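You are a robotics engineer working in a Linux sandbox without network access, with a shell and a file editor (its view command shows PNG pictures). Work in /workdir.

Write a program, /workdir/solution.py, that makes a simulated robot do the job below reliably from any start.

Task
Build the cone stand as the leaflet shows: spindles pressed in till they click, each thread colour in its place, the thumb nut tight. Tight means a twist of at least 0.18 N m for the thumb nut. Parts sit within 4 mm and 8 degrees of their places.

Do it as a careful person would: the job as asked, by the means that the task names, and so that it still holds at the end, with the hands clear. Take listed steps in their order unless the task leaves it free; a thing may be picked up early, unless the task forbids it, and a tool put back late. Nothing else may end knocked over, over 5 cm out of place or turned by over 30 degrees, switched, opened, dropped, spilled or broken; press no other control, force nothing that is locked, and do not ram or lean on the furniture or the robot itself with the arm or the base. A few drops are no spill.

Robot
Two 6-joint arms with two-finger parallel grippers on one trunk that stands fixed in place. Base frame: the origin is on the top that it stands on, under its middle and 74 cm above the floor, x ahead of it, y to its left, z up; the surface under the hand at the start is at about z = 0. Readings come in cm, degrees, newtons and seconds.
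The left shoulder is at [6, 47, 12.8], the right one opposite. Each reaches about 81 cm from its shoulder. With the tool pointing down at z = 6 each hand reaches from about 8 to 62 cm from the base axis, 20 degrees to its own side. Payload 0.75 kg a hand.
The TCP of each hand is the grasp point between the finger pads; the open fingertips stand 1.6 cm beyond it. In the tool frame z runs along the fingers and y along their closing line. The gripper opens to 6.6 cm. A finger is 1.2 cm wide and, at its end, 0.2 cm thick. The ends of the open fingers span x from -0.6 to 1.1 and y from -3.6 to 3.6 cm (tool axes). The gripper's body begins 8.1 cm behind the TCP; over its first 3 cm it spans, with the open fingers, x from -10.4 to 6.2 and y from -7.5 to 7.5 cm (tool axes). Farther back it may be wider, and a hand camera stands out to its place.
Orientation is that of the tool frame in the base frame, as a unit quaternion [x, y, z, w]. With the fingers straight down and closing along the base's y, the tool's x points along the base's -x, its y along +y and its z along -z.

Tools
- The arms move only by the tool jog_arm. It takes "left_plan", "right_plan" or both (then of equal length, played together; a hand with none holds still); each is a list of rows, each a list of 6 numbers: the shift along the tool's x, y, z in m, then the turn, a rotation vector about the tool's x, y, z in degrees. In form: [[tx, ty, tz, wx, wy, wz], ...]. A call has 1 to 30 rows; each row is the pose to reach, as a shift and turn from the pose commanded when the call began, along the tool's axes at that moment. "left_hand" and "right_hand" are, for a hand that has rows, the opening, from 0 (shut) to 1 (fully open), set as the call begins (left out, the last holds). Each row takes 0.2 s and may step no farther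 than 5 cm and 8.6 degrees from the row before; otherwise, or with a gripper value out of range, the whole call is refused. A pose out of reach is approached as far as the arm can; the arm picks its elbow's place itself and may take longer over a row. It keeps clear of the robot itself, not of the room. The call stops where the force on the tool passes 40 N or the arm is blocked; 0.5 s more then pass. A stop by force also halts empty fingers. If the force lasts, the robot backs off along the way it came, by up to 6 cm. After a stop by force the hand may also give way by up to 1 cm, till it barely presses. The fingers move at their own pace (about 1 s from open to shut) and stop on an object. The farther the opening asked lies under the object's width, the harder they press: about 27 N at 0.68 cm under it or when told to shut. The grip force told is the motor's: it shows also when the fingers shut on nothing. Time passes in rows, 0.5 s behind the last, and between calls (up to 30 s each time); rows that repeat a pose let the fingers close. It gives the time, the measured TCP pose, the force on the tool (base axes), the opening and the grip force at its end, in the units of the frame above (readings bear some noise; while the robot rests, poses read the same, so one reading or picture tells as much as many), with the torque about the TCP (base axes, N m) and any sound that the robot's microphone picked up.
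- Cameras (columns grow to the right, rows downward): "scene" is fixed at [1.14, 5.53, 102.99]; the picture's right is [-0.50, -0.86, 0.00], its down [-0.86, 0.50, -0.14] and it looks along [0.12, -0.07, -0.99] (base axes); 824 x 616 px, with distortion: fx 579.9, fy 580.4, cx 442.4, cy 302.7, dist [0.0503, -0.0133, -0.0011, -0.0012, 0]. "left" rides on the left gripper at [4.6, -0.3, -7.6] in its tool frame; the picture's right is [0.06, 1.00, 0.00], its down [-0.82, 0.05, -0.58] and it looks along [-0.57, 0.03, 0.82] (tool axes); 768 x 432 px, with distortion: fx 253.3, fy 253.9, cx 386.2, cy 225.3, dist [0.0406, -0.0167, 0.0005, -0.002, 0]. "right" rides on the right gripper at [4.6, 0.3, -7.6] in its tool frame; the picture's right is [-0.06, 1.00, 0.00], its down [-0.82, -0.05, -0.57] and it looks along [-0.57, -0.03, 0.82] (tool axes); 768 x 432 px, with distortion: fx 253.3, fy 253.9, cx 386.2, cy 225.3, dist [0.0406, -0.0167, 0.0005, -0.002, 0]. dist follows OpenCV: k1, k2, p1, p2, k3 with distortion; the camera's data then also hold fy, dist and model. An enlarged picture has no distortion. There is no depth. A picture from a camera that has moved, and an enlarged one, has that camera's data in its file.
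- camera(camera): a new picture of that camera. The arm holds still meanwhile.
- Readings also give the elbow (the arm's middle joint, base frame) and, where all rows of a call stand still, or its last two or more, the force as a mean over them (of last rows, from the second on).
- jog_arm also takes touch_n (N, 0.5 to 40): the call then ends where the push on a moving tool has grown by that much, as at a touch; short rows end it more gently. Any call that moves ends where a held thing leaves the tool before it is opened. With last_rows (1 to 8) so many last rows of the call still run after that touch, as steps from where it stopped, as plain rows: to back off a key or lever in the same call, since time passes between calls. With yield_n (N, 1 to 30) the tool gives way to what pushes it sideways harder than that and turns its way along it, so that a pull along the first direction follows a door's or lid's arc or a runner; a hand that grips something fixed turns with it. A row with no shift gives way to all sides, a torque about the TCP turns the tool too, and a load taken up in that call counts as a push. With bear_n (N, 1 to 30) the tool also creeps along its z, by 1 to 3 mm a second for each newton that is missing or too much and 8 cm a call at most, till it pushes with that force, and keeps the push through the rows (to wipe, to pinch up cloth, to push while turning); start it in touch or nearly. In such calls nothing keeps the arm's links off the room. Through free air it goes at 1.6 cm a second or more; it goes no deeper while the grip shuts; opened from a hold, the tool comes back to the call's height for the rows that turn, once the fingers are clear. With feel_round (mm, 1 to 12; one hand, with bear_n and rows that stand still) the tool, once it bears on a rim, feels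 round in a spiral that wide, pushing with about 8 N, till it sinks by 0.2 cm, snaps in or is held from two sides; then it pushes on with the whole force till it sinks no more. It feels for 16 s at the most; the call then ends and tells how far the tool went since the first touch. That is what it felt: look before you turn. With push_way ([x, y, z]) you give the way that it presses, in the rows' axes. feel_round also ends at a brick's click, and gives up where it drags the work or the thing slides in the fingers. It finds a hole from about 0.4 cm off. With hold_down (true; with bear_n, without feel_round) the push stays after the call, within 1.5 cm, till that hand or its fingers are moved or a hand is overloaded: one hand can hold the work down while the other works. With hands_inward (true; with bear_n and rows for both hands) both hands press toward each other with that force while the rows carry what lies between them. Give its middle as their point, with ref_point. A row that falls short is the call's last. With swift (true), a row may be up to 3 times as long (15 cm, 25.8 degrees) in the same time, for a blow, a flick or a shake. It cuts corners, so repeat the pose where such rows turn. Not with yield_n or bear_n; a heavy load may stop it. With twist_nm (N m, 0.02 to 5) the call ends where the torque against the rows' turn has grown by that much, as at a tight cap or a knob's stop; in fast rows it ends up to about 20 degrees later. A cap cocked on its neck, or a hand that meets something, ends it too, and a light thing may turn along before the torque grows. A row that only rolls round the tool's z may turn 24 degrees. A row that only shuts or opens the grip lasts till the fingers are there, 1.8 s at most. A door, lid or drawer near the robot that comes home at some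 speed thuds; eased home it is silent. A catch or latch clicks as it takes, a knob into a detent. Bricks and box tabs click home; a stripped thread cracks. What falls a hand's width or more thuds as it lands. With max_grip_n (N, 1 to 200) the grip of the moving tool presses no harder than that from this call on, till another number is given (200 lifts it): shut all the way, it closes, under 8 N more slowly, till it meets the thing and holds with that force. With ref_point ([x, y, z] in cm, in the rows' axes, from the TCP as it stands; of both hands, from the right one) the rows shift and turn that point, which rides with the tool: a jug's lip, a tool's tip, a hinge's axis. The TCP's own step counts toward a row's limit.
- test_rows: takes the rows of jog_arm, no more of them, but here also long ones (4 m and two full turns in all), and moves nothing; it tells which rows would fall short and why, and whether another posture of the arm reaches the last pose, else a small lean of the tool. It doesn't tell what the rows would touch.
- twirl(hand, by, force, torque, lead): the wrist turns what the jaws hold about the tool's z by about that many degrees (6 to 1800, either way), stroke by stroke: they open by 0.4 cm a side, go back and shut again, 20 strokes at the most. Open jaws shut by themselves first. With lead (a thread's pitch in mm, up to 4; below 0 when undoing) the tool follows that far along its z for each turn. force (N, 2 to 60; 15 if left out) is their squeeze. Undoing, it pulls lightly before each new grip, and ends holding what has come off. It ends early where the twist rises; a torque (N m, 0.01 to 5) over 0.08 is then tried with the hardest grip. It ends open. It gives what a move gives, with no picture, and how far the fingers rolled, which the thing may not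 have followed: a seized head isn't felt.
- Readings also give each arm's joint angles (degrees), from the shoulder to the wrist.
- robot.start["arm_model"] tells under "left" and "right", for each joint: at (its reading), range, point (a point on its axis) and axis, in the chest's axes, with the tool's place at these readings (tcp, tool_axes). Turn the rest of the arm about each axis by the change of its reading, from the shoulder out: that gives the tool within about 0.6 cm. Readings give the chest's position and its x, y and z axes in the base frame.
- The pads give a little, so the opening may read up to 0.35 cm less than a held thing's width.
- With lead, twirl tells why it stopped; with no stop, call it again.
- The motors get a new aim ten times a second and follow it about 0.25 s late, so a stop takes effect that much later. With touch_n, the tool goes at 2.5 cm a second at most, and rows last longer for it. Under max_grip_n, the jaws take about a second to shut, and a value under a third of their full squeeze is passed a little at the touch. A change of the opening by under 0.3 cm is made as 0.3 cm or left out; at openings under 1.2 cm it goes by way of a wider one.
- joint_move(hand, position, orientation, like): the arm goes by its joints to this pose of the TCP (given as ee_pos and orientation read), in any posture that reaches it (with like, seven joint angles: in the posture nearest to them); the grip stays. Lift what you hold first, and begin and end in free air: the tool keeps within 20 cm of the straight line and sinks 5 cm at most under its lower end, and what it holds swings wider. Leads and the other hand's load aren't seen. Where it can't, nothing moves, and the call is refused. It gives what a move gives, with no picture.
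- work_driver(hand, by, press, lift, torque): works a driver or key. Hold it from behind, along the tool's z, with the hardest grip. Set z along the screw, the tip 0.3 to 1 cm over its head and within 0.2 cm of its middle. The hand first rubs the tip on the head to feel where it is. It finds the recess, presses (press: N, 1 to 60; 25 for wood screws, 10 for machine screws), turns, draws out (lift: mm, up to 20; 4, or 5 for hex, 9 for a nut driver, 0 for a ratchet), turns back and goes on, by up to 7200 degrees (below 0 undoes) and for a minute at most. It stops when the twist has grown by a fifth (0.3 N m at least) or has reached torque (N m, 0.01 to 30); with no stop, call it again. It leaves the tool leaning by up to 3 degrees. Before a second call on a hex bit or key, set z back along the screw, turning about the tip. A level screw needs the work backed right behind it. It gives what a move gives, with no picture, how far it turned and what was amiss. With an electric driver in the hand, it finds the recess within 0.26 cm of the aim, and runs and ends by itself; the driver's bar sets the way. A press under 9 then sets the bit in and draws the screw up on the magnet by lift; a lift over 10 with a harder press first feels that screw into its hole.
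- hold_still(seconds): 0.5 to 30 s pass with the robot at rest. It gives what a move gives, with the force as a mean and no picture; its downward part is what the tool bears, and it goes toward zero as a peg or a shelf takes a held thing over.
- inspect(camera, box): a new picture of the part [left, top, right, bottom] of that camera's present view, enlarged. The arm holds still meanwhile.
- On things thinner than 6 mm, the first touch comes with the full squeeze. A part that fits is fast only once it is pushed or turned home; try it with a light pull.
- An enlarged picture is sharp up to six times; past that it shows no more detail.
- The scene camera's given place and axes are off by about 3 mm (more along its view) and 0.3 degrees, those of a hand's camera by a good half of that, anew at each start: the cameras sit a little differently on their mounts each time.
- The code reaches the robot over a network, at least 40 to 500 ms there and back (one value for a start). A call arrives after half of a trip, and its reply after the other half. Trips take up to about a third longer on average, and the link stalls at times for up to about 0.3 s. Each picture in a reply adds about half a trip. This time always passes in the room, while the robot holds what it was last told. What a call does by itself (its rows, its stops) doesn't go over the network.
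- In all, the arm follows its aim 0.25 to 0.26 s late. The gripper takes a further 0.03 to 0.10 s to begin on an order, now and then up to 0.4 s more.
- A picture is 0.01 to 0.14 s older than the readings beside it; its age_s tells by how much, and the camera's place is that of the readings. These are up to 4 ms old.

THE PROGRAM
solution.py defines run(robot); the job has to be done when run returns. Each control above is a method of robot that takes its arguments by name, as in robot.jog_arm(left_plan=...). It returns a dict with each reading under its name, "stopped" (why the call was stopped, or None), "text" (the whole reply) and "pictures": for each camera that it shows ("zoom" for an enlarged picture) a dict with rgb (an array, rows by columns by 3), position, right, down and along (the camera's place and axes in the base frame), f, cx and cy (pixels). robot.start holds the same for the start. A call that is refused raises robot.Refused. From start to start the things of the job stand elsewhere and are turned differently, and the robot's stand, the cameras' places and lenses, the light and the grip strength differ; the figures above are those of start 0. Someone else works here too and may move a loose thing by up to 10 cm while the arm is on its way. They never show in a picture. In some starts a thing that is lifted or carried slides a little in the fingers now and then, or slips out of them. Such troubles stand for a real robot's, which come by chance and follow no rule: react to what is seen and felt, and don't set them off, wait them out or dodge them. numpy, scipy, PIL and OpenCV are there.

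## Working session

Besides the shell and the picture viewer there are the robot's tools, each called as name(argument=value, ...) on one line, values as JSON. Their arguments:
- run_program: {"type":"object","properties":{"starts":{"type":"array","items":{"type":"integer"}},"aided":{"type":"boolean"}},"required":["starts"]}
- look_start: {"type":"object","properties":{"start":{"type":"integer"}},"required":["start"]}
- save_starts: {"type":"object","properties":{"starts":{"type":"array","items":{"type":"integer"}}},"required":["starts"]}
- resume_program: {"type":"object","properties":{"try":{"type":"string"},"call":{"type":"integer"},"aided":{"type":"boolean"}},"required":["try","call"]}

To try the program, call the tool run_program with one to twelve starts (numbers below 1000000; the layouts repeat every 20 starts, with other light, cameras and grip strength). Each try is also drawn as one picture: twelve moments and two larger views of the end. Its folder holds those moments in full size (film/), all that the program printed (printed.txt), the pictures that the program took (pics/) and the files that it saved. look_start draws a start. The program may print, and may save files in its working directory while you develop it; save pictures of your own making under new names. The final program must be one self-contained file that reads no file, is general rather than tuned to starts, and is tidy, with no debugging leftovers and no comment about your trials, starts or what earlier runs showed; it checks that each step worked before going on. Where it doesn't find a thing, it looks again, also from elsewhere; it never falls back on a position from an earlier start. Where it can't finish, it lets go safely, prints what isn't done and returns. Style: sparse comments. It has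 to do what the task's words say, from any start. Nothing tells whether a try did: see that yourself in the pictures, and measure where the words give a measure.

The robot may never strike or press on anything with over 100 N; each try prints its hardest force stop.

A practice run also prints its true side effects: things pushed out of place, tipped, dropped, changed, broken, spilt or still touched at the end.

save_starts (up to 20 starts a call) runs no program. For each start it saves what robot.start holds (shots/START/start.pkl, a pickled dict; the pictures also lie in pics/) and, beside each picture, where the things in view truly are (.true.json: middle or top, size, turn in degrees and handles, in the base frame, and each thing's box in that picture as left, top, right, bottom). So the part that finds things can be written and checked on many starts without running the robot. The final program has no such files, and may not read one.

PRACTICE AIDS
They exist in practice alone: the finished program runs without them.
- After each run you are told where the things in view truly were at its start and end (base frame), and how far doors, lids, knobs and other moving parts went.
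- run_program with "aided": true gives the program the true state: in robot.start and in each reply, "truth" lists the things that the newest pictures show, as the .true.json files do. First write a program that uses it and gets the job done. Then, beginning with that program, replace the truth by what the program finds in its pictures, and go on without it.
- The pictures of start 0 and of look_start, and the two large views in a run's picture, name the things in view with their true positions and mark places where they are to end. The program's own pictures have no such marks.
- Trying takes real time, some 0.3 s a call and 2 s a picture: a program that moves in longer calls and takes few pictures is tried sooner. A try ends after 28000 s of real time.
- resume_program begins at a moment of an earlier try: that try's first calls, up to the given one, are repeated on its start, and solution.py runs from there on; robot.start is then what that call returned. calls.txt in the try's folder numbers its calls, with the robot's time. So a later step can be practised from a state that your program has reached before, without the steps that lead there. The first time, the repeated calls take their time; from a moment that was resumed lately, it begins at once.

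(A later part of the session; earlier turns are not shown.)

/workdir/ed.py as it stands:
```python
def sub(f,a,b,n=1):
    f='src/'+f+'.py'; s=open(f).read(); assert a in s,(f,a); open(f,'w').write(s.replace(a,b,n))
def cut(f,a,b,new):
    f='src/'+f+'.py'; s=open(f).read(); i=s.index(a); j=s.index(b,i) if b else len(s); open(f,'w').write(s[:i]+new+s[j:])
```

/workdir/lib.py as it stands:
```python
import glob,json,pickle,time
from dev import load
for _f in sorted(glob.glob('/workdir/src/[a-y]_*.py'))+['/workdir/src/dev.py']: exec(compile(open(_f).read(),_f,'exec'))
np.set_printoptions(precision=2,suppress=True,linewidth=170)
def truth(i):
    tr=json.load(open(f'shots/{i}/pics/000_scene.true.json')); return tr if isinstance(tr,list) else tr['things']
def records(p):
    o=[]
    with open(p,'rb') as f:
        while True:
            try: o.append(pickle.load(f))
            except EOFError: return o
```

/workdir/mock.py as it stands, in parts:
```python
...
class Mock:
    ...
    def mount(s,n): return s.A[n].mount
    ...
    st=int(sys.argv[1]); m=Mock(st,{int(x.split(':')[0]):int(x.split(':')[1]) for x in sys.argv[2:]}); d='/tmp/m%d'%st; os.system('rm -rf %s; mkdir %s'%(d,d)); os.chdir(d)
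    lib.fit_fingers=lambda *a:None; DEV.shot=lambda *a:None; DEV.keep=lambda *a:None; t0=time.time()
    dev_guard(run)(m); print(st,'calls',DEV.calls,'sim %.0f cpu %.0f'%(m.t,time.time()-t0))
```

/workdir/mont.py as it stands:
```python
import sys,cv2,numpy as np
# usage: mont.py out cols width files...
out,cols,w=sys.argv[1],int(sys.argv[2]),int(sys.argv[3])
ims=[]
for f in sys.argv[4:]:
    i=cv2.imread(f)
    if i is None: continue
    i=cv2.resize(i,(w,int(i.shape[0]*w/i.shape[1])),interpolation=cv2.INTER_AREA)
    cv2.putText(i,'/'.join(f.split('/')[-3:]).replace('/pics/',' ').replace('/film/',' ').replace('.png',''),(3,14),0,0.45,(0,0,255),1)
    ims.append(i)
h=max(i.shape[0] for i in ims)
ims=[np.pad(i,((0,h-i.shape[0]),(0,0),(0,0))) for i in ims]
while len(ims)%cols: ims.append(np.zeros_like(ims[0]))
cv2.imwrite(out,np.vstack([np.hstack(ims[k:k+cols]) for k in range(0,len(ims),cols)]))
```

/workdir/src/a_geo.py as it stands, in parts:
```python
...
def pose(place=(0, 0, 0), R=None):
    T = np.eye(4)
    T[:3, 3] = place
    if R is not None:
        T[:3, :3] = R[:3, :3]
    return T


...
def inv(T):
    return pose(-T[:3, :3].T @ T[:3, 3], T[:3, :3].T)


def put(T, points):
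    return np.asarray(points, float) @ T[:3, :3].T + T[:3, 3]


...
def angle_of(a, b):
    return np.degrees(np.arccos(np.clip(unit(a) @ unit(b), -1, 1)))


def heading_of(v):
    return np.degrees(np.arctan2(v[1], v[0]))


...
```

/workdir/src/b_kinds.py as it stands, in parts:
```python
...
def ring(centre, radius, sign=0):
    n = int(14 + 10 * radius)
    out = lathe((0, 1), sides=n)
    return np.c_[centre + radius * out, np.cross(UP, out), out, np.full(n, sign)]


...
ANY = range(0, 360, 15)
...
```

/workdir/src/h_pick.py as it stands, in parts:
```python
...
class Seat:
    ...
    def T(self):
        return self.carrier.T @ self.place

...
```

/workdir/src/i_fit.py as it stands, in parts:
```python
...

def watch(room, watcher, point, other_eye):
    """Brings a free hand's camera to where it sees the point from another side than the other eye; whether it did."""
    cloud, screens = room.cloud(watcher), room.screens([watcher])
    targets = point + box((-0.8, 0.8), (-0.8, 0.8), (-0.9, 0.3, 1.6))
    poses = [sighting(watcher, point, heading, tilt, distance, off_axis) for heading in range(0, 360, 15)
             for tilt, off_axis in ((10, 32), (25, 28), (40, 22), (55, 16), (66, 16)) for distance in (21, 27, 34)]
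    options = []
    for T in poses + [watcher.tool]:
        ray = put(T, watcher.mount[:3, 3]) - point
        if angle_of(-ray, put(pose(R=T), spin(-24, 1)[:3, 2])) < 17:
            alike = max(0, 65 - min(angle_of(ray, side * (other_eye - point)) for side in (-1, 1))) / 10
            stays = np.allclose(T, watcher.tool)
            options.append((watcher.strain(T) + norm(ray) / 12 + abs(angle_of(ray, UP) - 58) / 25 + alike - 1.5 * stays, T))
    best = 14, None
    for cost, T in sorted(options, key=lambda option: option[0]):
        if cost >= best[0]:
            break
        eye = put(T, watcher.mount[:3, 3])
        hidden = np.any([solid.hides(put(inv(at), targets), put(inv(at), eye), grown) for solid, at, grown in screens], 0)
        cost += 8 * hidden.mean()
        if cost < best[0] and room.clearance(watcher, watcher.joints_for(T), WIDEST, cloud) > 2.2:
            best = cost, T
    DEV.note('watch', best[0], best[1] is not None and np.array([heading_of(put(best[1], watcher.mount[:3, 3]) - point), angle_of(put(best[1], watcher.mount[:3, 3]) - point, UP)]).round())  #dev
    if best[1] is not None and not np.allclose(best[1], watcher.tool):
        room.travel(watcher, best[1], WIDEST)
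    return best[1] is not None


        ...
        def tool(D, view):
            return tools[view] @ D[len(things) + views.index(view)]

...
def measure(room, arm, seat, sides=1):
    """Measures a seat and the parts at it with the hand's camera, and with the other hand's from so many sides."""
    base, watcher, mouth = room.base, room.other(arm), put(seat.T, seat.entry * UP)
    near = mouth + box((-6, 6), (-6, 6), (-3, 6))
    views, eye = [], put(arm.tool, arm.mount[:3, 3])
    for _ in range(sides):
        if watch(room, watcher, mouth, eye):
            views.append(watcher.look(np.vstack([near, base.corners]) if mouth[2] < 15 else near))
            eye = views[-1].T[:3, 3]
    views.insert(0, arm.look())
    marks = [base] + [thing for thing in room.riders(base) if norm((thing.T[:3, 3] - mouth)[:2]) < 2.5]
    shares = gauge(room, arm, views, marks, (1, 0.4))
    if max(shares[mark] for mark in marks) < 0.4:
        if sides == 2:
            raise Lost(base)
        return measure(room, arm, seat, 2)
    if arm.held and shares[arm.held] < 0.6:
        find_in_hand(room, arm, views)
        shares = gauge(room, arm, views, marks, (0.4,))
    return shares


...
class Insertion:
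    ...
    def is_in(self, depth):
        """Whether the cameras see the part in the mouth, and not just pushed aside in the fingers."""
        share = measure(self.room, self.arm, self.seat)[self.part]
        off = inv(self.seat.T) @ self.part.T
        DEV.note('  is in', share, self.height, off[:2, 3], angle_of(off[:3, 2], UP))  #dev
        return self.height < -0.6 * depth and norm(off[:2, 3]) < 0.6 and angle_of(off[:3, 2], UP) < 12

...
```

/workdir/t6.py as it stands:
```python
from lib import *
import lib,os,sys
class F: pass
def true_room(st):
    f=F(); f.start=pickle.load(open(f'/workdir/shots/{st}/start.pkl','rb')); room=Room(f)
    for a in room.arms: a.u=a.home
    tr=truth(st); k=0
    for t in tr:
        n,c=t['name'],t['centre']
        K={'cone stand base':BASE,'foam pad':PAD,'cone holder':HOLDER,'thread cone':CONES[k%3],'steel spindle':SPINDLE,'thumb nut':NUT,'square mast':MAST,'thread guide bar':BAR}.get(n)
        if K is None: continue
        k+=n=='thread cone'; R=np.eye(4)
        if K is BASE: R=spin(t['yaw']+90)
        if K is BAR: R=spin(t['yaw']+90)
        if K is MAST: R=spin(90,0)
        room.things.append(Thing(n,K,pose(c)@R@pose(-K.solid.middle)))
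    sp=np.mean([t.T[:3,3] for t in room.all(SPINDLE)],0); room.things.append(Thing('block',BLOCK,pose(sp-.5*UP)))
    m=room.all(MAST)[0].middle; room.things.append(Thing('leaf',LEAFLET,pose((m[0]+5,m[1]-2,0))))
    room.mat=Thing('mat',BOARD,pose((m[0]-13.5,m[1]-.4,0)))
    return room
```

```bash
cd /workdir && python3 - <<'E'
from ed import *
sub('i_fit','''def watch(room, watcher, point, other_eye):
    """Brings a free hand's camera to where it sees the point from another side than the other eye; whether it did."""''','''def watch(room, watcher, point, known):
    """Brings a free hand's camera to where it sees the point, if possible across the known heading; whether it did."""''')
sub('i_fit',"alike = max(0, 65 - min(angle_of(ray, side * (other_eye - point)) for side in (-1, 1))) / 10","alike = max(0, abs((heading_of(ray) - known) % 180 - 90) - 25) / 10")
sub('i_fit',"views, eye = [], put(arm.tool, arm.mount[:3, 3])","views, known = [], heading_of(arm.tool[:3, 1]) + 90")
sub('i_fit',"if watch(room, watcher, mouth, eye):","if watch(room, watcher, mouth, known):")
sub('i_fit',"eye = views[-1].T[:3, 3]","known = heading_of(views[-1].T[:3, 3] - mouth)")
E
sed -i "s/DEV.shot=lambda \*a:None; /DEV.shot=DEV.shot if os.environ.get('SHOT') else lambda *a:None; /" mock.py
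(SHOT=1 timeout 560 python3 mock.py 0 > /tmp/o0 2>&1 &  timeout 560 python3 mock.py 117 > /tmp/o117 2>&1; wait); cat /tmp/o0 /tmp/o117; grep -E 'TROUBLE|STATE|CRASH' /tmp/m0/notes.txt /tmp/m117/notes.txt | cut -c1-200
```

```text
CRASH ValueError('Non-positive determinant (left-handed or null coordinate frame) in rotation matrix 0: [[ 0.   -0.01  0.  ]\n [-0.01  3.85 -0.01]\n [-0.   
0 calls 157 sim 280 cpu 27
CRASH AssertionError()
117 calls 133 sim 224 cpu 22
/tmp/m0/notes.txt:STATE ready call 19 time 34.2
/tmp/m0/notes.txt:STATE step0 call 45 time 76.6
/tmp/m0/notes.txt:CRASH Traceback (most recent call last):
/tmp/m117/notes.txt:STATE ready call 25 time 48.6
/tmp/m117/notes.txt:TROUBLE Trouble('the spindle is not in its hole') call 52
/tmp/m117/notes.txt:TROUBLE Trouble('the spindle is not in its hole') call 71
/tmp/m117/notes.txt:TROUBLE Trouble('the spindle is not in its hole') call 97
/tmp/m117/notes.txt:TROUBLE Lost('the base is not where it was') call 129
/tmp/m117/notes.txt:TROUBLE Unfit('the spindle cannot be fitted as it is held') call 133
/tmp/m117/notes.txt:CRASH Traceback (most recent call last):
```

```bash
cd /workdir && grep -v '!!' /tmp/m0/notes.txt | sed -n '/STATE step0/,$p' | cut -c1-230 | awk 'NR<30 || /Traceback|File|Error/' ; grep -v '!!' /tmp/m0/notes.txt | tail -32 | head -12| cut -c1-230; ls /tmp/m0 | head -40; cat src/a_geo.py | sed -n 1,75p
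```

```text
STATE step0 call 45 time 76.6
plan spindle left 0.05 3.2 tilt 0. at [0. 0. 4.] [-71.01  -5.97 130.61  -0.3   55.2  -10.91]
locate spindle 0.84 [0.93 0.78] moved [-0.    0.11  0.02] z 1.38 free 4.42 [ 0.19 -0.31  0.61]
  trim [ 0.01  0.   -0.  ] [ 0.   -0.01 -0.04]
  trim [ 0.01  0.   -0.  ] [ 0.   -0.01 -0.04]
grip spindle 0.95 1. [ 0.   -0.01 -0.  ] 0
explore [1.62 2.2 ]
  explored 13 4
watch 7.69 [-33.  57.]
  gauge base [-0.    0.    0.   -0.    0.   -0.02] ndle [ 0.07 -0.01  0.14 -0.22 -1.15 -0.  ] cam [-0.04  0.    0.1  -0.33  0.32 -0.09] cam [-0.01  0.   -0.01  0.02  0.03  0.02] 66/66 129/131 31/34 26/26 rough [-0.    0.04  0.01  
  gauge base [ 0.   -0.   -0.    0.   -0.    0.01] ndle [-0.01  0.01  0.06  0.09 -0.04  0.  ] cam [ 0.01  0.   -0.04  0.05 -0.08 -0.  ] cam [-0.01  0.    0.01  0.02  0.02 -0.  ] 70/70 125/131 23/35 25/27 rough 
lined spindle [0.97 0.77] [ 0.05 -0.01  0.25] [-0.43 -0.95 -0.07] release 0.
  sunk -0.45 [-0.  0.] Fz 0
watch 8.37 [-33.  57.]
  gauge base [ 0.   -0.   -0.    0.    0.    0.01] ndle [ 0.16 -0.01 -0.55 -0.08 -3.83 -0.  ] cam [ 0.03 -0.01 -0.02 -0.03 -0.32  0.06] cam [-0.01 -0.01  0.01 -0.04  0.02 -0.02] 49/50 105/108 20/22 14/14 rough [ 0.01  0.   -0.01 -
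  gauge base [ 0.    0.    0.   -0.    0.    0.01] ndle [-0.01 -0.01  0.14 -0.17  1.4  -0.02] cam [-0.    0.    0.03 -0.03 -0.02  0.01] cam [-0.01  0.01 -0.01  0.06  0.03 -0.01] 55/58 113/118 28/32 21/24 rough 
  is in 0.88 -0.04 [ 0.01 -0.05] 1.97
watch 5.81 [-105.   53.]
watch 6.82 [-30.  62.]
explore [2.77 2.42]
  explored 5 4
  gauge base [-0.    0.01 -0.    0.   -0.   -0.  ] ndle [-0.14  0.02  0.46  0.31  2.57  0.03] cam [-0.05  0.04 -0.07  0.38  0.26 -0.01] cam [-0.04 -0.02 -0.09 -0.18  0.01  0.11] cam [ 0.06  0.07  0.06 -0.05  0.08 -0.  ] 87/87 211/
  gauge base [-0. -0.  0.  0. -0.  0.] ndle [-0.01 -0.    0.03 -0.02  0.08 -0.  ] cam [-0.    0.01 -0.01  0.04  0.04 -0.  ] cam [ 0.    0.    0.01  0.01 -0.01 -0.01] cam [ 0.    0.    0.    0.01 -0.    0.  ] 88/88 210/212 193/207 
lined spindle [0.97 0.91] [-0.23  0.05  0.47] [0.68 2.97 0.03] release 0.
  sunk -0.45 [0. 0.] Fz 0
watch 6.48 [-105.   53.]
  gauge base [ 0. -0. -0.  0. -0.  0.] ndle [ 0.21 -0.   -0.64 -0.05 -4.3  -0.  ] cam [ 0.03  0.01 -0.01  0.08 -0.11  0.02] cam [-0.05 -0.02 -0.11 -0.2   0.07  0.1 ] 78/78 177/179 18/21 11/12 rough [ 0.02  0.   -0.01 -0.03  0.02 -
  gauge base [-0. -0.  0.  0. -0. -0.] ndle [ 0.08  0.   -0.01  0.01  0.77  0.  ] cam [-0.   -0.    0.   -0.01 -0.01  0.  ] cam [-0.01 -0.01  0.   -0.02  0.01  0.01] 86/86 186/188 28/30 11/22 rough 
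  is in 0.75 0.22 [-0.01  0.01] 3.22
CRASH Traceback (most recent call last):
  File "/workdir/src/dev.py", line 80, in run
  File "/workdir/src/j_job.py", line 276, in run
  File "/workdir/src/j_job.py", line 255, in build
  File "/workdir/src/j_job.py", line 201, in fit
  File "/workdir/src/j_job.py", line 170, in persist
  File "/workdir/src/j_job.py", line 196, in task
  File "/workdir/src/i_fit.py", line 262, in confirm
  File "/workdir/src/a_geo.py", line 43, in angles
  File "scipy/spatial/transform/_rotation.pyx", line 1143, in scipy.spatial.transform._rotation.Rotation.from_matrix
ValueError: Non-positive determinant (left-handed or null coordinate frame) in rotation matrix 0: [[ 0.   -0.01  0.  ]
watch 12.31 [-45.  62.]
  gauge base [-0.    0.03 -0.    0.    0.    0.01] ndle [ 0.01 -0.    0.   -0.28 -0.02  0.  ] cam [-0.08 -0.09 -0.19  0.01 -0.08 -0.03] cam [0. 0. 0. 0. 0. 0.] cam [ 0.03  0.18 -0.05 -0.13  0.02 -0.  ] 12/18 0/2 31/33 54/54 0/0 0/
  gauge base [-0.  0. -0. -0. -0.  0.] ndle [-0.    0.   -0.   -0.01 -0.    0.  ] cam [-0.03  0.   -0.01 -0.    0.    0.  ] cam [0. 0. 0. 0. 0. 0.] cam [0. 0. 0. 0. 0. 0.] 1/2 0/6 0/37 51/55 0/0 0/0 rough 
CRASH Traceback (most recent call last):
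  File "/workdir/src/dev.py", line 80, in run
    try: f(Counted(robot))
         ~^^^^^^^^^^^^^^^^
  File "/workdir/src/j_job.py", line 276, in run
    build(room, to_do)
    ~~~~~^^^^^^^^^^^^^
  File "/workdir/src/j_job.py", line 255, in build
    fit(room, kind, seat, how)
f001_spindle_0.jpg
f002_gaugespindle_0.jpg
f002_gaugespindle_1.jpg
f003_gaugespindle_0.jpg
f003_gaugespindle_1.jpg
f004_gaugespindle_0.jpg
f004_gaugespindle_1.jpg
f005_spindle_0.jpg
f006_gaugespindle_0.jpg
f006_gaugespindle_1.jpg
f007_gaugespindle_0.jpg
f007_gaugespindle_1.jpg
f008_gaugespindle_0.jpg
f008_gaugespindle_1.jpg
f008_gaugespindle_2.jpg
f009_gaugespindle_0.jpg
f009_gaugespindle_1.jpg
f010_gaugespindle_0.jpg
f010_gaugespindle_1.jpg
f010_gaugespindle_2.jpg
f011_gaugespindle_0.jpg
f011_gaugespindle_1.jpg
f012_gaugespindle_0.jpg
f012_gaugespindle_1.jpg
f012_gaugespindle_2.jpg
f013_gaugespindle_0.jpg
f013_gaugespindle_1.jpg
f014_gaugespindle_0.jpg
f014_gaugespindle_1.jpg
f014_gaugespindle_2.jpg
f015_gaugespindle_0.jpg
f015_gaugespindle_1.jpg
f015_gaugespindle_2.jpg
f016_gaugespindle_0.jpg
f016_gaugespindle_1.jpg
f016_gaugespindle_2.jpg
f017_gaugespindle_0.jpg
f017_gaugespindle_1.jpg
f018_gaugespindle_0.jpg
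f018_gaugespindle_1.jpg
"""Builds the cone thread stand. Lengths are in cm, angles in degrees, poses are 4x4 matrices."""
from contextlib import contextmanager, suppress
from functools import lru_cache
from itertools import product

import cv2
import numpy as np
from scipy.optimize import least_squares
from scipy.spatial import ConvexHull
from scipy.spatial.transform import Rotation

UP = np.array([0.0, 0.0, 1.0])
norm = np.linalg.norm


class Trouble(Exception):
    """A step did not work and may be tried again."""


class Unfit(Trouble):
    """A part has to be put down and taken anew."""


class Lost(Trouble):
    """A thing is not where it was."""

    def __init__(self, thing):
        super().__init__('the %s is not where it was' % thing.name)
        self.thing = thing


# ---------------------------------------------------------------- geometry

def unit(v):
    return np.asarray(v, float) / (norm(v, axis=-1, keepdims=True) + 1e-12)


def turn(vector):
    return Rotation.from_rotvec(vector, degrees=True).as_matrix()


def angles(R):
    return Rotation.from_matrix(R[:3, :3]).as_rotvec(degrees=True)


def pose(place=(0, 0, 0), R=None):
    T = np.eye(4)
    T[:3, 3] = place
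    if R is not None:
        T[:3, :3] = R[:3, :3]
    return T


def spin(angle, axis=2):
    c, s = np.cos(np.radians(angle)), np.sin(np.radians(angle))
    i, j = (axis + 1) % 3, (axis + 2) % 3
    T = np.eye(4)
    T[i, i], T[i, j], T[j, i], T[j, j] = c, -s, s, c
    return T


def inv(T):
    return pose(-T[:3, :3].T @ T[:3, 3], T[:3, :3].T)


def put(T, points):
    return np.asarray(points, float) @ T[:3, :3].T + T[:3, 3]


def nudge(d):
    return pose(d[:3], turn(d[3:]))


def raised(T, height):
    return pose(height * UP) @ T
```

```bash
cd /workdir && python3 - <<'E'
from ed import *
sub('a_geo','''def inv(T):
    return pose(-T[:3, :3].T @ T[:3, 3], T[:3, :3].T)


''','')
sub('a_geo','norm = np.linalg.norm','norm, inv = np.linalg.norm, np.linalg.inv')
E
python3 mont.py /tmp/a.png 2 768 /tmp/m0/f006_gaugespindle_0.jpg /tmp/m0/f006_gaugespindle_1.jpg /tmp/m0/f007_gaugespindle_0.jpg /tmp/m0/f007_gaugespindle_1.jpg; cat src/b_kinds.py; sed -n 72,150p src/a_geo.py
```

```text
# ---------------------------------------------------------------- shapes
# An edge sample is a point, its tangent, its outward direction and a sign: 1 if brighter inside, -1 if darker.

def line(a, b, out, sign=0, step=0.5):
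    a, b = np.array(a, float), np.array(b, float)
    n = max(2, int(norm(b - a) / step))
    return np.hstack([a + (b - a) * (np.arange(n)[:, None] + 0.5) / n, np.tile(np.r_[unit(b - a), out, sign], (n, 1))])


def ring(centre, radius, sign=0):
    n = int(14 + 10 * radius)
    out = lathe((0, 1), sides=n)
    return np.c_[centre + radius * out, np.cross(UP, out), out, np.full(n, sign)]


def outline(corners, z, sign=0, step=0.5):
    """The sides of a level polygon, given counter-clockwise."""
    corners = [np.r_[corner, z] for corner in corners]
    return np.vstack([line(a, b, unit(np.cross(b - a, UP)), sign, step)
                      for a, b in zip(corners, corners[1:] + corners[:1])])


def rectangle(x, y, half_x, half_y):
    return [(x + i * half_x, y + j * half_y) for i, j in ((1, -1), (1, 1), (-1, 1), (-1, -1))]


def posts(corners, low, high, step=0.4):
    return np.vstack([line((*c, low), (*c, high), unit(np.r_[c - np.mean(corners, 0), 0]), 0, step) for c in corners])


class Kind:
    """A part's shape. Its origin is the middle of its foot, and z points up as it is built in."""

    def __init__(self, pieces, edges, tone, flanks=(), spins=(0,), spacing=0.6):
        self.solid = Solid(pieces, spacing)
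        self.fixed, self.flanks, self.tone = np.vstack(edges), flanks, tone
        self.spins = [spin(a) for a in spins]
        self.round = len(spins) > 4

    def edges(self, eye):
        """The edge samples that are seen from the eye, with the outlines of round flanks."""
        found = [self.fixed]
        for z0, r0, z1, r1, sign in self.flanks:
            cosine = (r0 - (r0 - r1) / (z1 - z0) * (eye[2] - z0)) / (norm(eye[:2]) + 1e-9)
            for side in (-1, 1) if abs(cosine) < 1 else ():
                out = spin(heading_of(eye) + side * np.degrees(np.arccos(cosine)))[:3, 0]
                found.append(line(r0 * out + z0 * UP, r1 * out + z1 * UP, out, sign, 0.35))
        found = np.vstack(found)
        return found[~self.solid.hides(found[:, :3], eye, -0.02)]


MAT = 0.6
PLATE, SOCKET_TOP, SPINDLE_FOOT = 2.0, 5.4, 0.8
HOLES = [(-1.7, 7.8), (-1.7, 0.0), (-1.7, -7.8)]
SOCKET = (4.7, 0.0)
SHAFT, TENON, STUD = 20.35, 21.55, 23.1
ANY = range(0, 360, 15)

BASE = Kind([box((-6.5, 6.5), (-12, 12), (0, PLATE)), box((3.33, 6.07), (-1.37, 1.37), (PLATE, SOCKET_TOP))],
            [outline(rectangle(0, 0, 6.5, 12), PLATE, 1, 0.6), outline(rectangle(0, 0, 6.5, 12), 0, 0, 1.2),
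             outline(rectangle(*SOCKET, 1.37, 1.37), SOCKET_TOP, 0, 0.35),
             outline(rectangle(*SOCKET, 0.75, 0.75), SOCKET_TOP - 0.2, -1, 0.3),
             posts(rectangle(*SOCKET, 1.37, 1.37), PLATE, SOCKET_TOP)]
            + [ring((*hole, PLATE), 0.55, -1) for hole in HOLES], 'white', spacing=0.9)
SPINDLE = Kind([lathe((0, 0.4), (0.1, 0.5), (8.4, 0.5), (8.5, 0.4))],
               [ring((0, 0, 8.5), 0.4), ring((0, 0, 0.1), 0.5)], 'steel', [(0.1, 0.5, 8.4, 0.5, 0)], ANY, 0.4)
PAD = Kind([lathe((0, 2.8), (1, 2.8), sides=24)],
           [ring((0, 0, 1), 2.8), ring((0, 0, 0), 2.8), ring((0, 0, 1), 0.6, -1)], 'white', (), ANY)
HOLDER = Kind([lathe((0, 1.9), (0.3, 1.9), (4.5, 1.2))],
              [ring((0, 0, 0), 1.9, -1), ring((0, 0, 4.5), 1.2), ring((0, 0, 4.5), 0.58)],
              'black', [(0.3, 1.9, 4.5, 1.2, -1)], ANY)
CONES = [Kind([lathe((0, 2.68), (0.7, 2.68), (7.9, 2.1), (8.5, 1.75)), lathe((8.5, 1.25), (9.6, 1.13))],
              [ring((0, 0, 0), 2.68), ring((0, 0, 9.6), 1.13, 1), ring((0, 0, 9.6), 0.9, -1)],
              tone, [(0.7, 2.68, 7.9, 2.1, 0)], ANY) for tone in ('red', 'yellow', 'blue')]
MAST = Kind([box((-0.7, 0.7), (-0.7, 0.7), (0, SHAFT)), box((-0.5, 0.5), (-0.5, 0.5), (SHAFT, TENON)),
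             lathe((TENON, 0.28), (STUD, 0.28))],
            [posts(rectangle(0, 0, 0.7, 0.7), 0, SHAFT, 0.7), outline(rectangle(0, 0, 0.7, 0.7), 0, 0, 0.25),
             outline(rectangle(0, 0, 0.7, 0.7), SHAFT, 0, 0.25), posts(rectangle(0, 0, 0.5, 0.5), SHAFT, TENON, 0.3),
             outline(rectangle(0, 0, 0.5, 0.5), TENON, 0, 0.3), ring((0, 0, STUD), 0.22)],
            'steel', [(TENON, 0.28, STUD, 0.28, 0)], (0, 90, 180, 270), 0.5)
BAR_RIM = [(1.3, -1.3), (1.3, 1.3), (-1.3, 1.3), (-1.3, 0.65), (-5.5, 0.65), (-5.5, 9), (-7.3, 9),
           (-7.3, -9), (-5.5, -9), (-5.5, -0.65), (-1.3, -0.65), (-1.3, -1.3)]
BAR = Kind([put(spin(a), box((0.54, 1.3), (-1.3, 1.3), (0, 1.2))) for a in (0, 90, 180, 270)]
           + [box((-5.5, -1.3), (-0.65, 0.65), (0, 1.2)), box((-7.3, -5.5), (-9, 9), (0, 1.2))],
           [outline(BAR_RIM, 1.2), outline(BAR_RIM, 0, 0, 0.8), outline(rectangle(0, 0, 0.54, 0.54), 1.2, 0, 0.25)], 'teal')
NUT = Kind([lathe((0, 0.85), (0.48, 0.85)), lathe((0.48, 1.23), (0.58, 1.29), (1.4, 1.29), (1.5, 1.2))],
           [ring((0, 0, 0), 0.85, -1), ring((0, 0, 0.48), 1.23), ring((0, 0, 1.5), 1.2), ring((0, 0, 1.5), 0.41)],
           'black', [(0.58, 1.29, 1.4, 1.29, -1)], ANY)
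BLOCK = Kind([box((-2.75, 2.75), (-7.3, 7.3), (0, 2.4))],
             [outline(rectangle(0, 0, 2.75, 7.3), 2.4), outline(rectangle(0, 0, 2.75, 7.3), 0)], 'wood', spacing=0.9)
BOARD = Kind([box((-16.5, 16.5), (-32, 32), (0, MAT))], [outline(rectangle(0, 0, 16.5, 32), MAT, 0, 1.5)], 'grey', spacing=9)
SLOPE = spin(-60, 1)
LEAFLET = Kind([put(SLOPE, box((0, 30), (-21, 21), (-0.4, 0)))],
               [line(put(SLOPE, a), put(SLOPE, b), SLOPE[:3, :3] @ out, 1, 1.0) for a, b, out in (
                   ((0, -21, 0), (0, 21, 0), (-1, 0, 0)), ((0, 21, 0), (30, 21, 0), (0, 1, 0)),
                   ((0, -21, 0), (30, -21, 0), (0, -1, 0)), ((30, -21, 0), (30, 21, 0), (1, 0, 0)))], 'white', spacing=1.2)

TRUNK = Solid([lathe((0, 4.6), (8, 4.6)), lathe((8, 3.2), (13, 3.2)), put(pose(9 * UP) @ spin(-19, 1), lathe((0, 2.5), (52, 2.5)))], 1.2)
ARM_FOOT = Solid([lathe((0, 9), (8, 9)), lathe((8, 6), (16, 6))], 1.5)
LIMB = Solid([lathe((0, 3.5), (31, 3.5), sides=6)], 30)
RESTS = Solid([box((11.7, 15.3), (y - 0.5, y + 0.5), (MAT, 1.3)) for y in (-6.5, 6.5)])
CLUTTER = Solid([box((-12, 20), (-60, -40), (0, 8))], 1.5)  # the table past the mat's right end is not free
FINGER = np.array([(x, y, z) for z, xs, ys in ((1.6, (-0.1, 1.1), (0, 0.25)), (-1, (-1.1, 1.55), (0.15, 1.4)),
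                                               (-5.3, (-2.9, 2.9), (0.6, 2.4)), (-7.7, (-2.9, 2.9), (0.6, 2.4)))
                   for x, y in product(xs, ys)])
HAND_MARGINS = np.array([0, 0, 0.25, 0.4, 0.6, 0.6])


@lru_cache(None)
def hand_solid(gap):
    fingers = [(FINGER + (0, gap / 2, 0)) * (1, side, 1) for side in (-1, 1)]
    return Solid(fingers + [box((-3, 3), (-7.5, 7.5), (-11, -7.7)), box((3, 6.3), (-1.6, 1.6), (-12, -7.7)),
                            box((-11.5, -3), (-2.3, 2.3), (-14, -9.4)), box((-3.5, 3.5), (-3.5, 3.5), (-23, -11))], 1.5)


def finger_edges(gap):
    y = gap / 2
    return np.vstack([edge for s in (-1, 1) for edge in (
        line((1.01, s * (y + 0.18), 1.19), (1.51, s * (y + 1.38), -1.41), (1, s, 0), -1, 0.18),
        line((0.81, s * (y - 0.03), 1.69), (-0.09, s * (y - 0.03), 1.69), (0, -s, 0), -1, 0.11),
        line((-0.29, s * (y + 0.03), 1.19), (-2.31, s * (y + 0.58), -4.41), (0, -s, 0), -1, 0.25))])


class Thing:
    def __init__(self, name, kind, T, carrier=None):
        self.name, self.kind, self.T, self.carrier = name, kind, T, carrier

    @property
    def middle(self):
        return put(self.T, self.kind.solid.middle)

    @property
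    def corners(self):
        return put(self.T, self.kind.solid.corners)




def about(centre, T):
    return pose(centre) @ T @ pose(-np.asarray(centre))


def between(A, B, share):
    return pose(A[:3, 3] + share * (B[:3, 3] - A[:3, 3]), turn(share * angles(B @ inv(A))) @ A[:3, :3])


def angle_of(a, b):
    return np.degrees(np.arccos(np.clip(unit(a) @ unit(b), -1, 1)))


def heading_of(v):
    return np.degrees(np.arctan2(v[1], v[0]))


def lean(heading, tilt):
    """Tool axes that point down and lean toward the heading, with the jaws closing level."""
    return spin(heading) @ spin(180 - tilt, 1)


def box(xs, ys, zs):
    return np.array(list(product(xs, ys, zs)), float)


def lathe(*profile, sides=16):
    a = np.arange(sides) * 2 * np.pi / sides
    return np.vstack([np.c_[r * np.cos(a), r * np.sin(a), np.full(sides, z)] for z, r in profile])


class Solid:
    """A union of convex pieces."""

    def __init__(self, pieces, spacing=0.6):
        hulls = [ConvexHull(piece) for piece in pieces]
        planes = [np.unique(hull.equations.round(4), axis=0) for hull in hulls]
        self.planes = np.array([np.resize(p, (max(map(len, planes)), 4)) for p in planes])
        self.corners = np.vstack(pieces)
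        self.low, self.high = self.corners.min(0), self.corners.max(0)
        self.middle = (self.low + self.high) / 2
        points = [self.corners]
        for a, b, c in np.vstack([hull.points[hull.simplices] for hull in hulls]):
            n = int(max(norm(b - a), norm(c - a), norm(c - b)) / spacing) + 1
            i, j = np.triu_indices(n + 1)
            points.append(a + np.outer(i / n, b - a) + np.outer(1 - j / n, c - a))
        points = np.vstack(points)
        self.cloud = points[np.unique((points / spacing).round(), axis=0, return_index=True)[1]]

    def heights(self, points):
        flat = self.planes.reshape(-1, 4)
        return (points @ flat[:, :3].T + flat[:, 3]).reshape(-1, *self.planes.shape[:2])

    def distance(self, T, points, margins=0.0):
        """The least distance of the points from the solid at T, up to 3 cm."""
        points = (points - T[:3, 3]) @ T[:3, :3]
        points = points[((points > self.low - 4) & (points < self.high + 4)).all(1)]
        return np.min(self.heights(points).max(2) - margins, initial=3.0)

    def hides(self, points, eye, grown=0.0):
        """Whether the solid lies between each point and the eye."""
        a, b = self.heights(points) - grown, self.heights(eye[None]) - grown
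        crossing = a / np.where(a == b, 1e-9, a - b)
        enters = np.where(a > 0, np.where(b > 0, 2, crossing), 0).max(2)
        leaves = np.where((b > 0) & (a <= 0), crossing, 1).min(2)
        return ((enters < leaves) & (b > 0).any(2)).any(1)
```

View /tmp/a.png

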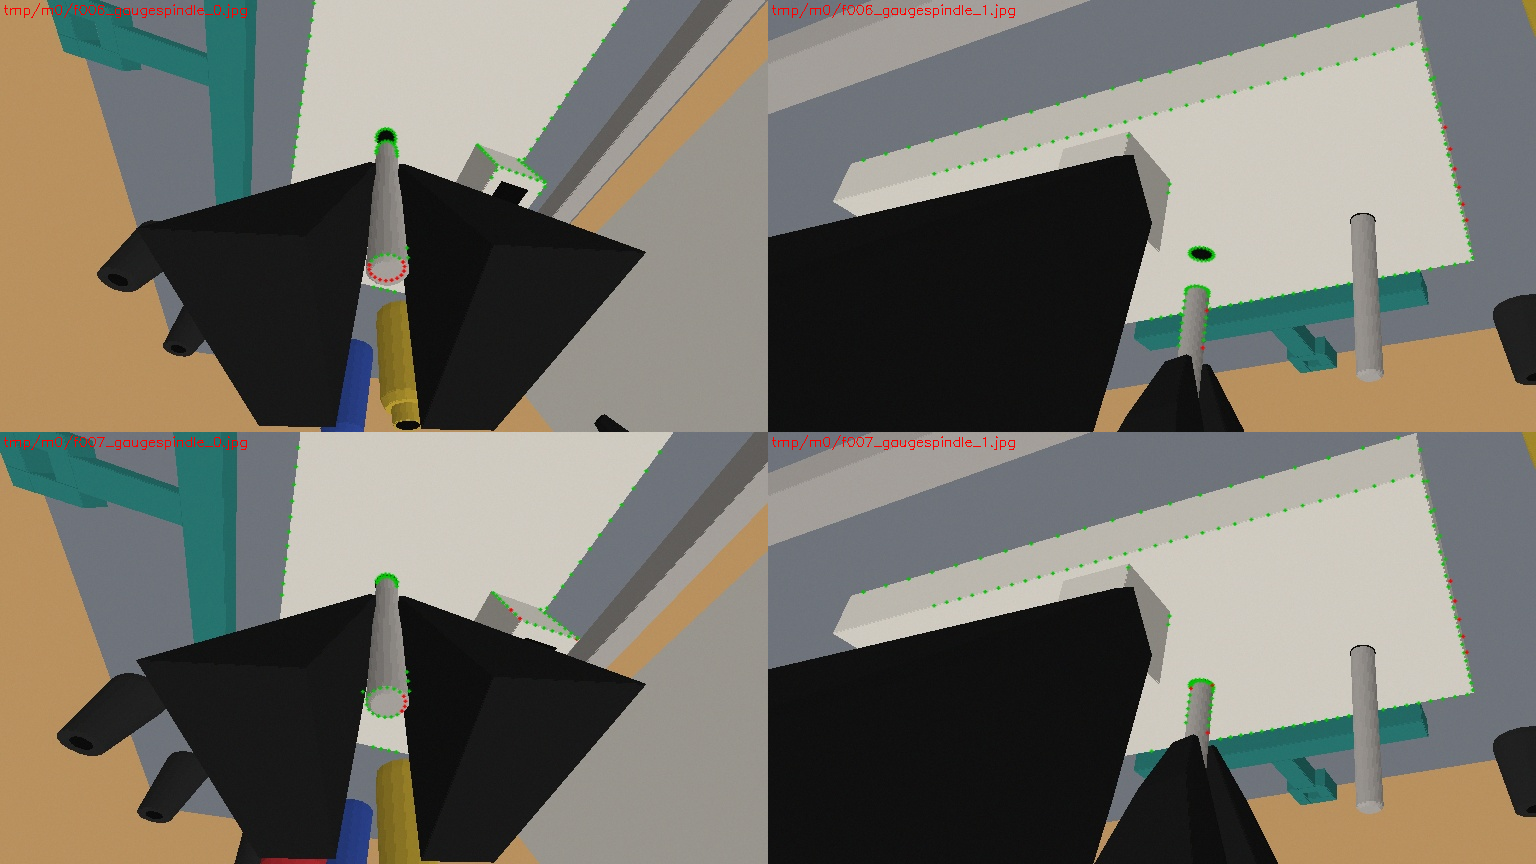

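```bash
cd /workdir && cat notes.sh; ls; d=$(ls -d tries/016* runs/016* 2>/dev/null | head -1); echo $d
```

```text
#!/bin/bash
# notes.sh run [egrep-exclude]
grep -Ev "${2:-^found|^cal|^fingers|^offsets}" /workdir/runs/$1/notes.txt | sed -E 's/ +/ /g; s/\[ /[/g; s/ \]/]/g; s/([^0-9])0\.([0-9])/\1.\2/g' | cut -c1-${3:-200}
build.py
dev.py
ed.py
lib.py
m_all.py
m_data.py
m_exp.py
m_job.py
m_osc.py
m_plain.py
m_probe.py
m_top.py
mock.py
mont.py
notes.sh
old
pics
resume.py
runs
shots
solution.py
src
start0
t1.py
t10.py
t11.py
t12.py
t13.py
t14.py
t15.py
t16.py
t17.py
t18.py
t19.py
t2.py
t20.py
t21.py
t22.py
t3.py
t4.py
t5.py
t6.py
t6b.py
t7.py
t8.py
t9.py
view
runs/016_start19
```

```bash
cd /workdir && ls runs | tail -8; ./notes.sh 016_start19 '^found|^cal|^fingers|^offsets|trim|^left_|^right_|^chest|^time' 200 | sed -n 1,45p; ls runs/016_start19 | head -30
```

```text
017_start1
017_start14
017_start17
017_start19
018_start1
018_start14
018_start17
018_start19
missing []
STATE ready call 25
plan spindle left 1.35 tilt 28. at [0. 0. 4.] [-50.3 -22.59 152.34 -23.88 26.8 43.16]
locate spindle .82 [.67 .78] moved [.32 -.33 .03] z 1.26 free .23 [-.05 .21 -.35]
grip spindle .8 1. [-.25 .03 -.2] 33.
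watch 3.26
 gauge slip [.33 -.01 -.02] [1.53 2.45 -.86] base [-.02 -.02] post [0. 0. 0.] tool [0. .15 .04] [.72 .13 .01] 44/45 24/27 84/92 187/200
 gauge slip [-0. .01 -.04] [.13 -.6 -.07] base [0. -.01] post [0. 0. 0.] tool [0. 0. .01] [.01 -.02 .01] 34/44 26/28 77/82 172/205
lined spindle [.83 .87] [.56 .37 .14] [2.01 2.3 -1.05] release 0.
 sunk -0. [.01 -.14] Fz 4.4
 sunk -.11 [.03 .02] Fz 1.1
 sunk .03 [.04 -.03] Fz .9
watch 1.7
 gauge slip [.13 .03 -.07] [-.78 -.6 .47] base [.01 -.02] post [0. 0. 0.] tool [.05 -.02 -.05] [-.1 -.33 -.03] 34/41 24/28 62/62 191/212
 gauge slip [.02 -0. -.04] [.03 -.41 -.02] base [0. -0.] post [0. 0. 0.] tool [.01 .01 .02] [.02 -.04 -.01] 27/44 25/28 57/63 184/214
lined spindle [.72 .87] [.36 .08 -.08] [-1.23 -1.06 .44] release 0.
 sunk -.03 [.06 -.08] Fz 2.2
 sunk -.06 [-.09 .15] Fz 4.1
 sunk -.01 [.15 -.2] Fz 4.7
watch 1.69
 gauge slip [.11 -.01 -.07] [.03 -.47 -.03] base [-0. .01] post [0. 0. 0.] tool [-.01 .01 .02] [.08 -.01 .1] 35/42 20/28 57/57 188/207
 gauge slip [.03 -0. -.05] [.03 -.45 -.02] base [-0. -0.] post [0. 0. 0.] tool [-0. .01 .02] [.01 -.01 -.01] 34/44 17/28 54/57 177/206
lined spindle [.71 .88] [-.1 .07 -.24] [-.01 -1.34 .33] release 0.
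 sunk -.02 [-.01 -.18] Fz 4.7
 sunk -.04 [-.04 -.17] Fz 5.2
 sunk -.06 [.16 -.14] Fz 3.3
watch 1.69
 gauge slip [.1 .01 .04] [-.18 4.81 .14] base [-0. .03] post [0. 0. 0.] tool [.03 .01 -.06] [.28 0. .07] 38/44 24/27 57/59 194/198
 gauge slip [.01 -0. -.02] [.09 .11 -.06] base [.02 .01] post [0. 0. 0.] tool [.02 0. .01] [-.14 -.02 -.03] 29/44 20/27 52/54 160/194
lined spindle [.69 .85] [.19 .07 .39] [.01 4.82 .1] release 0.
 sunk -.31 [.06 -.08] Fz 1.4
 press 4 -.34 [.07 -.07] Fz 1.8
 press 8 -.45 [.03 -.03] Fz 5.6
 press 12 -.74 [.02 .04] Fz 8.9
 !! left call 136 heard: snap
 press 16 -1.21 [-.04 .04] Fz 12.6
CLICK True
after spindle .64 37 [-1.65 -7.75 .87] tilt [-1.11 -1.87 0.]
 TRUE steel spindle [31.0, -10.3, 5.8] 3 [1.5, 10.0]
plan spindle left .26 tilt 10. at [0. 0. 4.] [-67.71 1.45 123.18 1.61 45.45 5.02]
locate spindle .83 [.93 .94] moved [.1 .1 -.01] z 1.22 free 2.33 [-.02 .1 -.32]
grip spindle .86 1. [.15 -.07 .22] 32.7
watch 2.33
 gauge slip [.02 -0. .19] [.15 .18 -.03] base [-0. .01] post [0. 0. 0.] tool [-.04 .05 -.03] [.52 -.06 -.25] 35/38 23/25 61/63 199/205
 gauge slip [-0. 0. 0.] [.02 .04 -0.] base [0. -0.] post [0. 0. 0.] tool [-0. -.01 -0.] [-.02 0. -.03] 35/39 23/26 53/62 170/207
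cal.pkl
calls.txt
f001_spindle_0.jpg
f002_gaugespindle_0.jpg
f002_gaugespindle_1.jpg
f003_gaugespindle_0.jpg
f003_gaugespindle_1.jpg
f004_gaugespindle_0.jpg
f004_gaugespindle_1.jpg
f005_gaugespindle_0.jpg
f005_gaugespindle_1.jpg
f006_afterspindle_0.jpg
f007_spindle_0.jpg
f008_gaugespindle_0.jpg
f008_gaugespindle_1.jpg
f009_afterspindle_0.jpg
f010_spindle_0.jpg
f011_gaugespindle_0.jpg
f011_gaugespindle_1.jpg
f012_afterspindle_0.jpg
f013_foampad_0.jpg
f014_gaugefoampad_0.jpg
f014_gaugefoampad_1.jpg
f015_afterfoampad_0.jpg
f016_foampad_0.jpg
f017_foampad_0.jpg
f018_gaugefoampad_0.jpg
f018_gaugefoampad_1.jpg
f019_afterfoampad_0.jpg
f020_foampad_0.jpg
```

```bash
cd /workdir && python3 - <<'E'
import cv2,numpy as np
r='runs/016_start19/'
ims=[cv2.imread(r+n) for n in ('f005_gaugespindle_0.jpg','f008_gaugespindle_0.jpg','f011_gaugespindle_0.jpg')]
a=np.hstack([cv2.resize(i[90:400,300:470],None,fx=3,fy=3,interpolation=cv2.INTER_CUBIC) for i in ims])
cv2.imwrite('/tmp/a.png',a)
E
```

```text
(no output)
```

View /tmp/a.png

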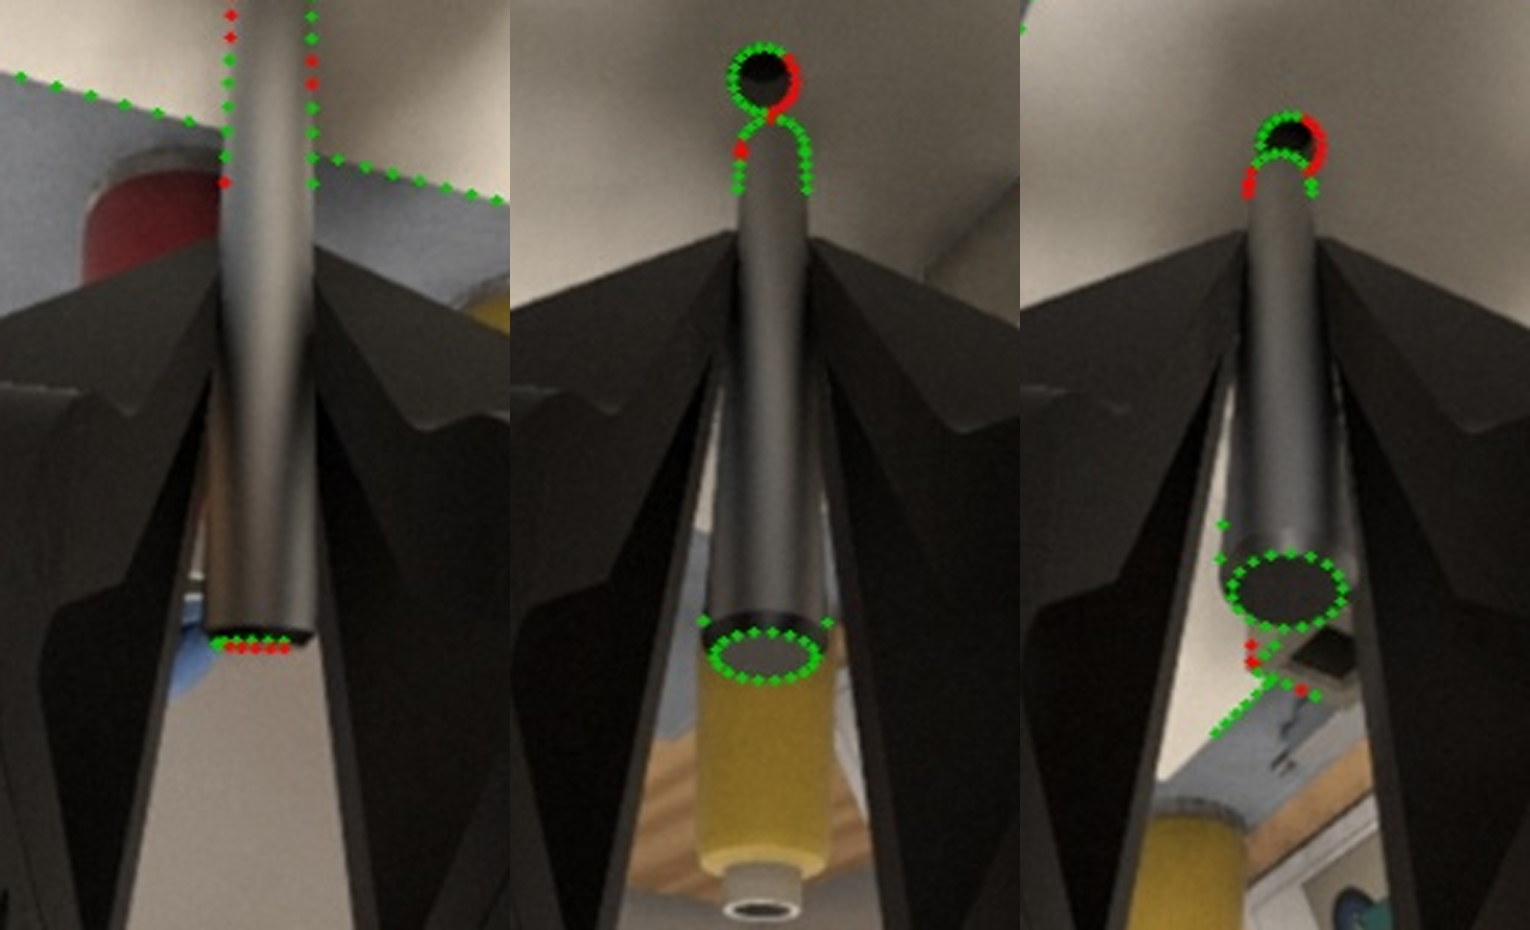

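```bash
cd /workdir && python3 - <<'E'
from ed import *
sub('b_kinds',"[ring((0, 0, 8.5), 0.4), ring((0, 0, 0.1), 0.5)], 'steel', [(0.1, 0.5, 8.4, 0.5, 0)], ANY, 0.4)","[ring((0, 0, 8.5), 0.4), ring((0, 0, 8.4), 0.5), ring((0, 0, 0.1), 0.5)],\n               'steel', [(0.1, 0.5, 8.4, 0.5, 0)], ANY, 0.4)")
sub('i_fit',"return self.height < -0.6 * depth and","return self.height < 0.3 - depth and")
E
(SHOT=1 timeout 560 python3 mock.py 0 > /tmp/o0 2>&1 &  SHOT=1 timeout 560 python3 mock.py 117 > /tmp/o117 2>&1; wait); cat /tmp/o0 /tmp/o117; grep -E 'TROUBLE|STATE|CRASH' /tmp/m0/notes.txt /tmp/m117/notes.txt | cut -c1-200
```

```text
CRASH AssertionError()
0 calls 256 sim 461 cpu 57
CRASH AssertionError()
117 calls 184 sim 307 cpu 28
/tmp/m0/notes.txt:STATE ready call 19 time 34.2
/tmp/m0/notes.txt:TROUBLE Trouble('the spindle is not in its hole') call 44
/tmp/m0/notes.txt:STATE step0 call 75 time 145.4
/tmp/m0/notes.txt:STATE step1 call 114 time 201.2
/tmp/m0/notes.txt:STATE step2 call 139 time 236.
/tmp/m0/notes.txt:TROUBLE Lost('the foam pad is not where it was') call 175
/tmp/m0/notes.txt:TROUBLE Lost('the foam pad is not where it was') call 196
/tmp/m0/notes.txt:TROUBLE Lost('the foam pad is not where it was') call 216
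/tmp/m0/notes.txt:TROUBLE Lost('the foam pad is not where it was') call 236
/tmp/m0/notes.txt:TROUBLE Lost('the foam pad is not where it was') call 256
/tmp/m0/notes.txt:CRASH Traceback (most recent call last):
/tmp/m117/notes.txt:STATE ready call 25 time 48.6
/tmp/m117/notes.txt:TROUBLE Trouble('the spindle is not in its hole') call 52
/tmp/m117/notes.txt:TROUBLE Trouble('the spindle is not in its hole') call 115
/tmp/m117/notes.txt:TROUBLE Trouble('the spindle is not in its hole') call 141
/tmp/m117/notes.txt:TROUBLE Trouble('the spindle is not in its hole') call 165
/tmp/m117/notes.txt:TROUBLE Trouble('the spindle is not in its hole') call 184
/tmp/m117/notes.txt:CRASH Traceback (most recent call last):
```

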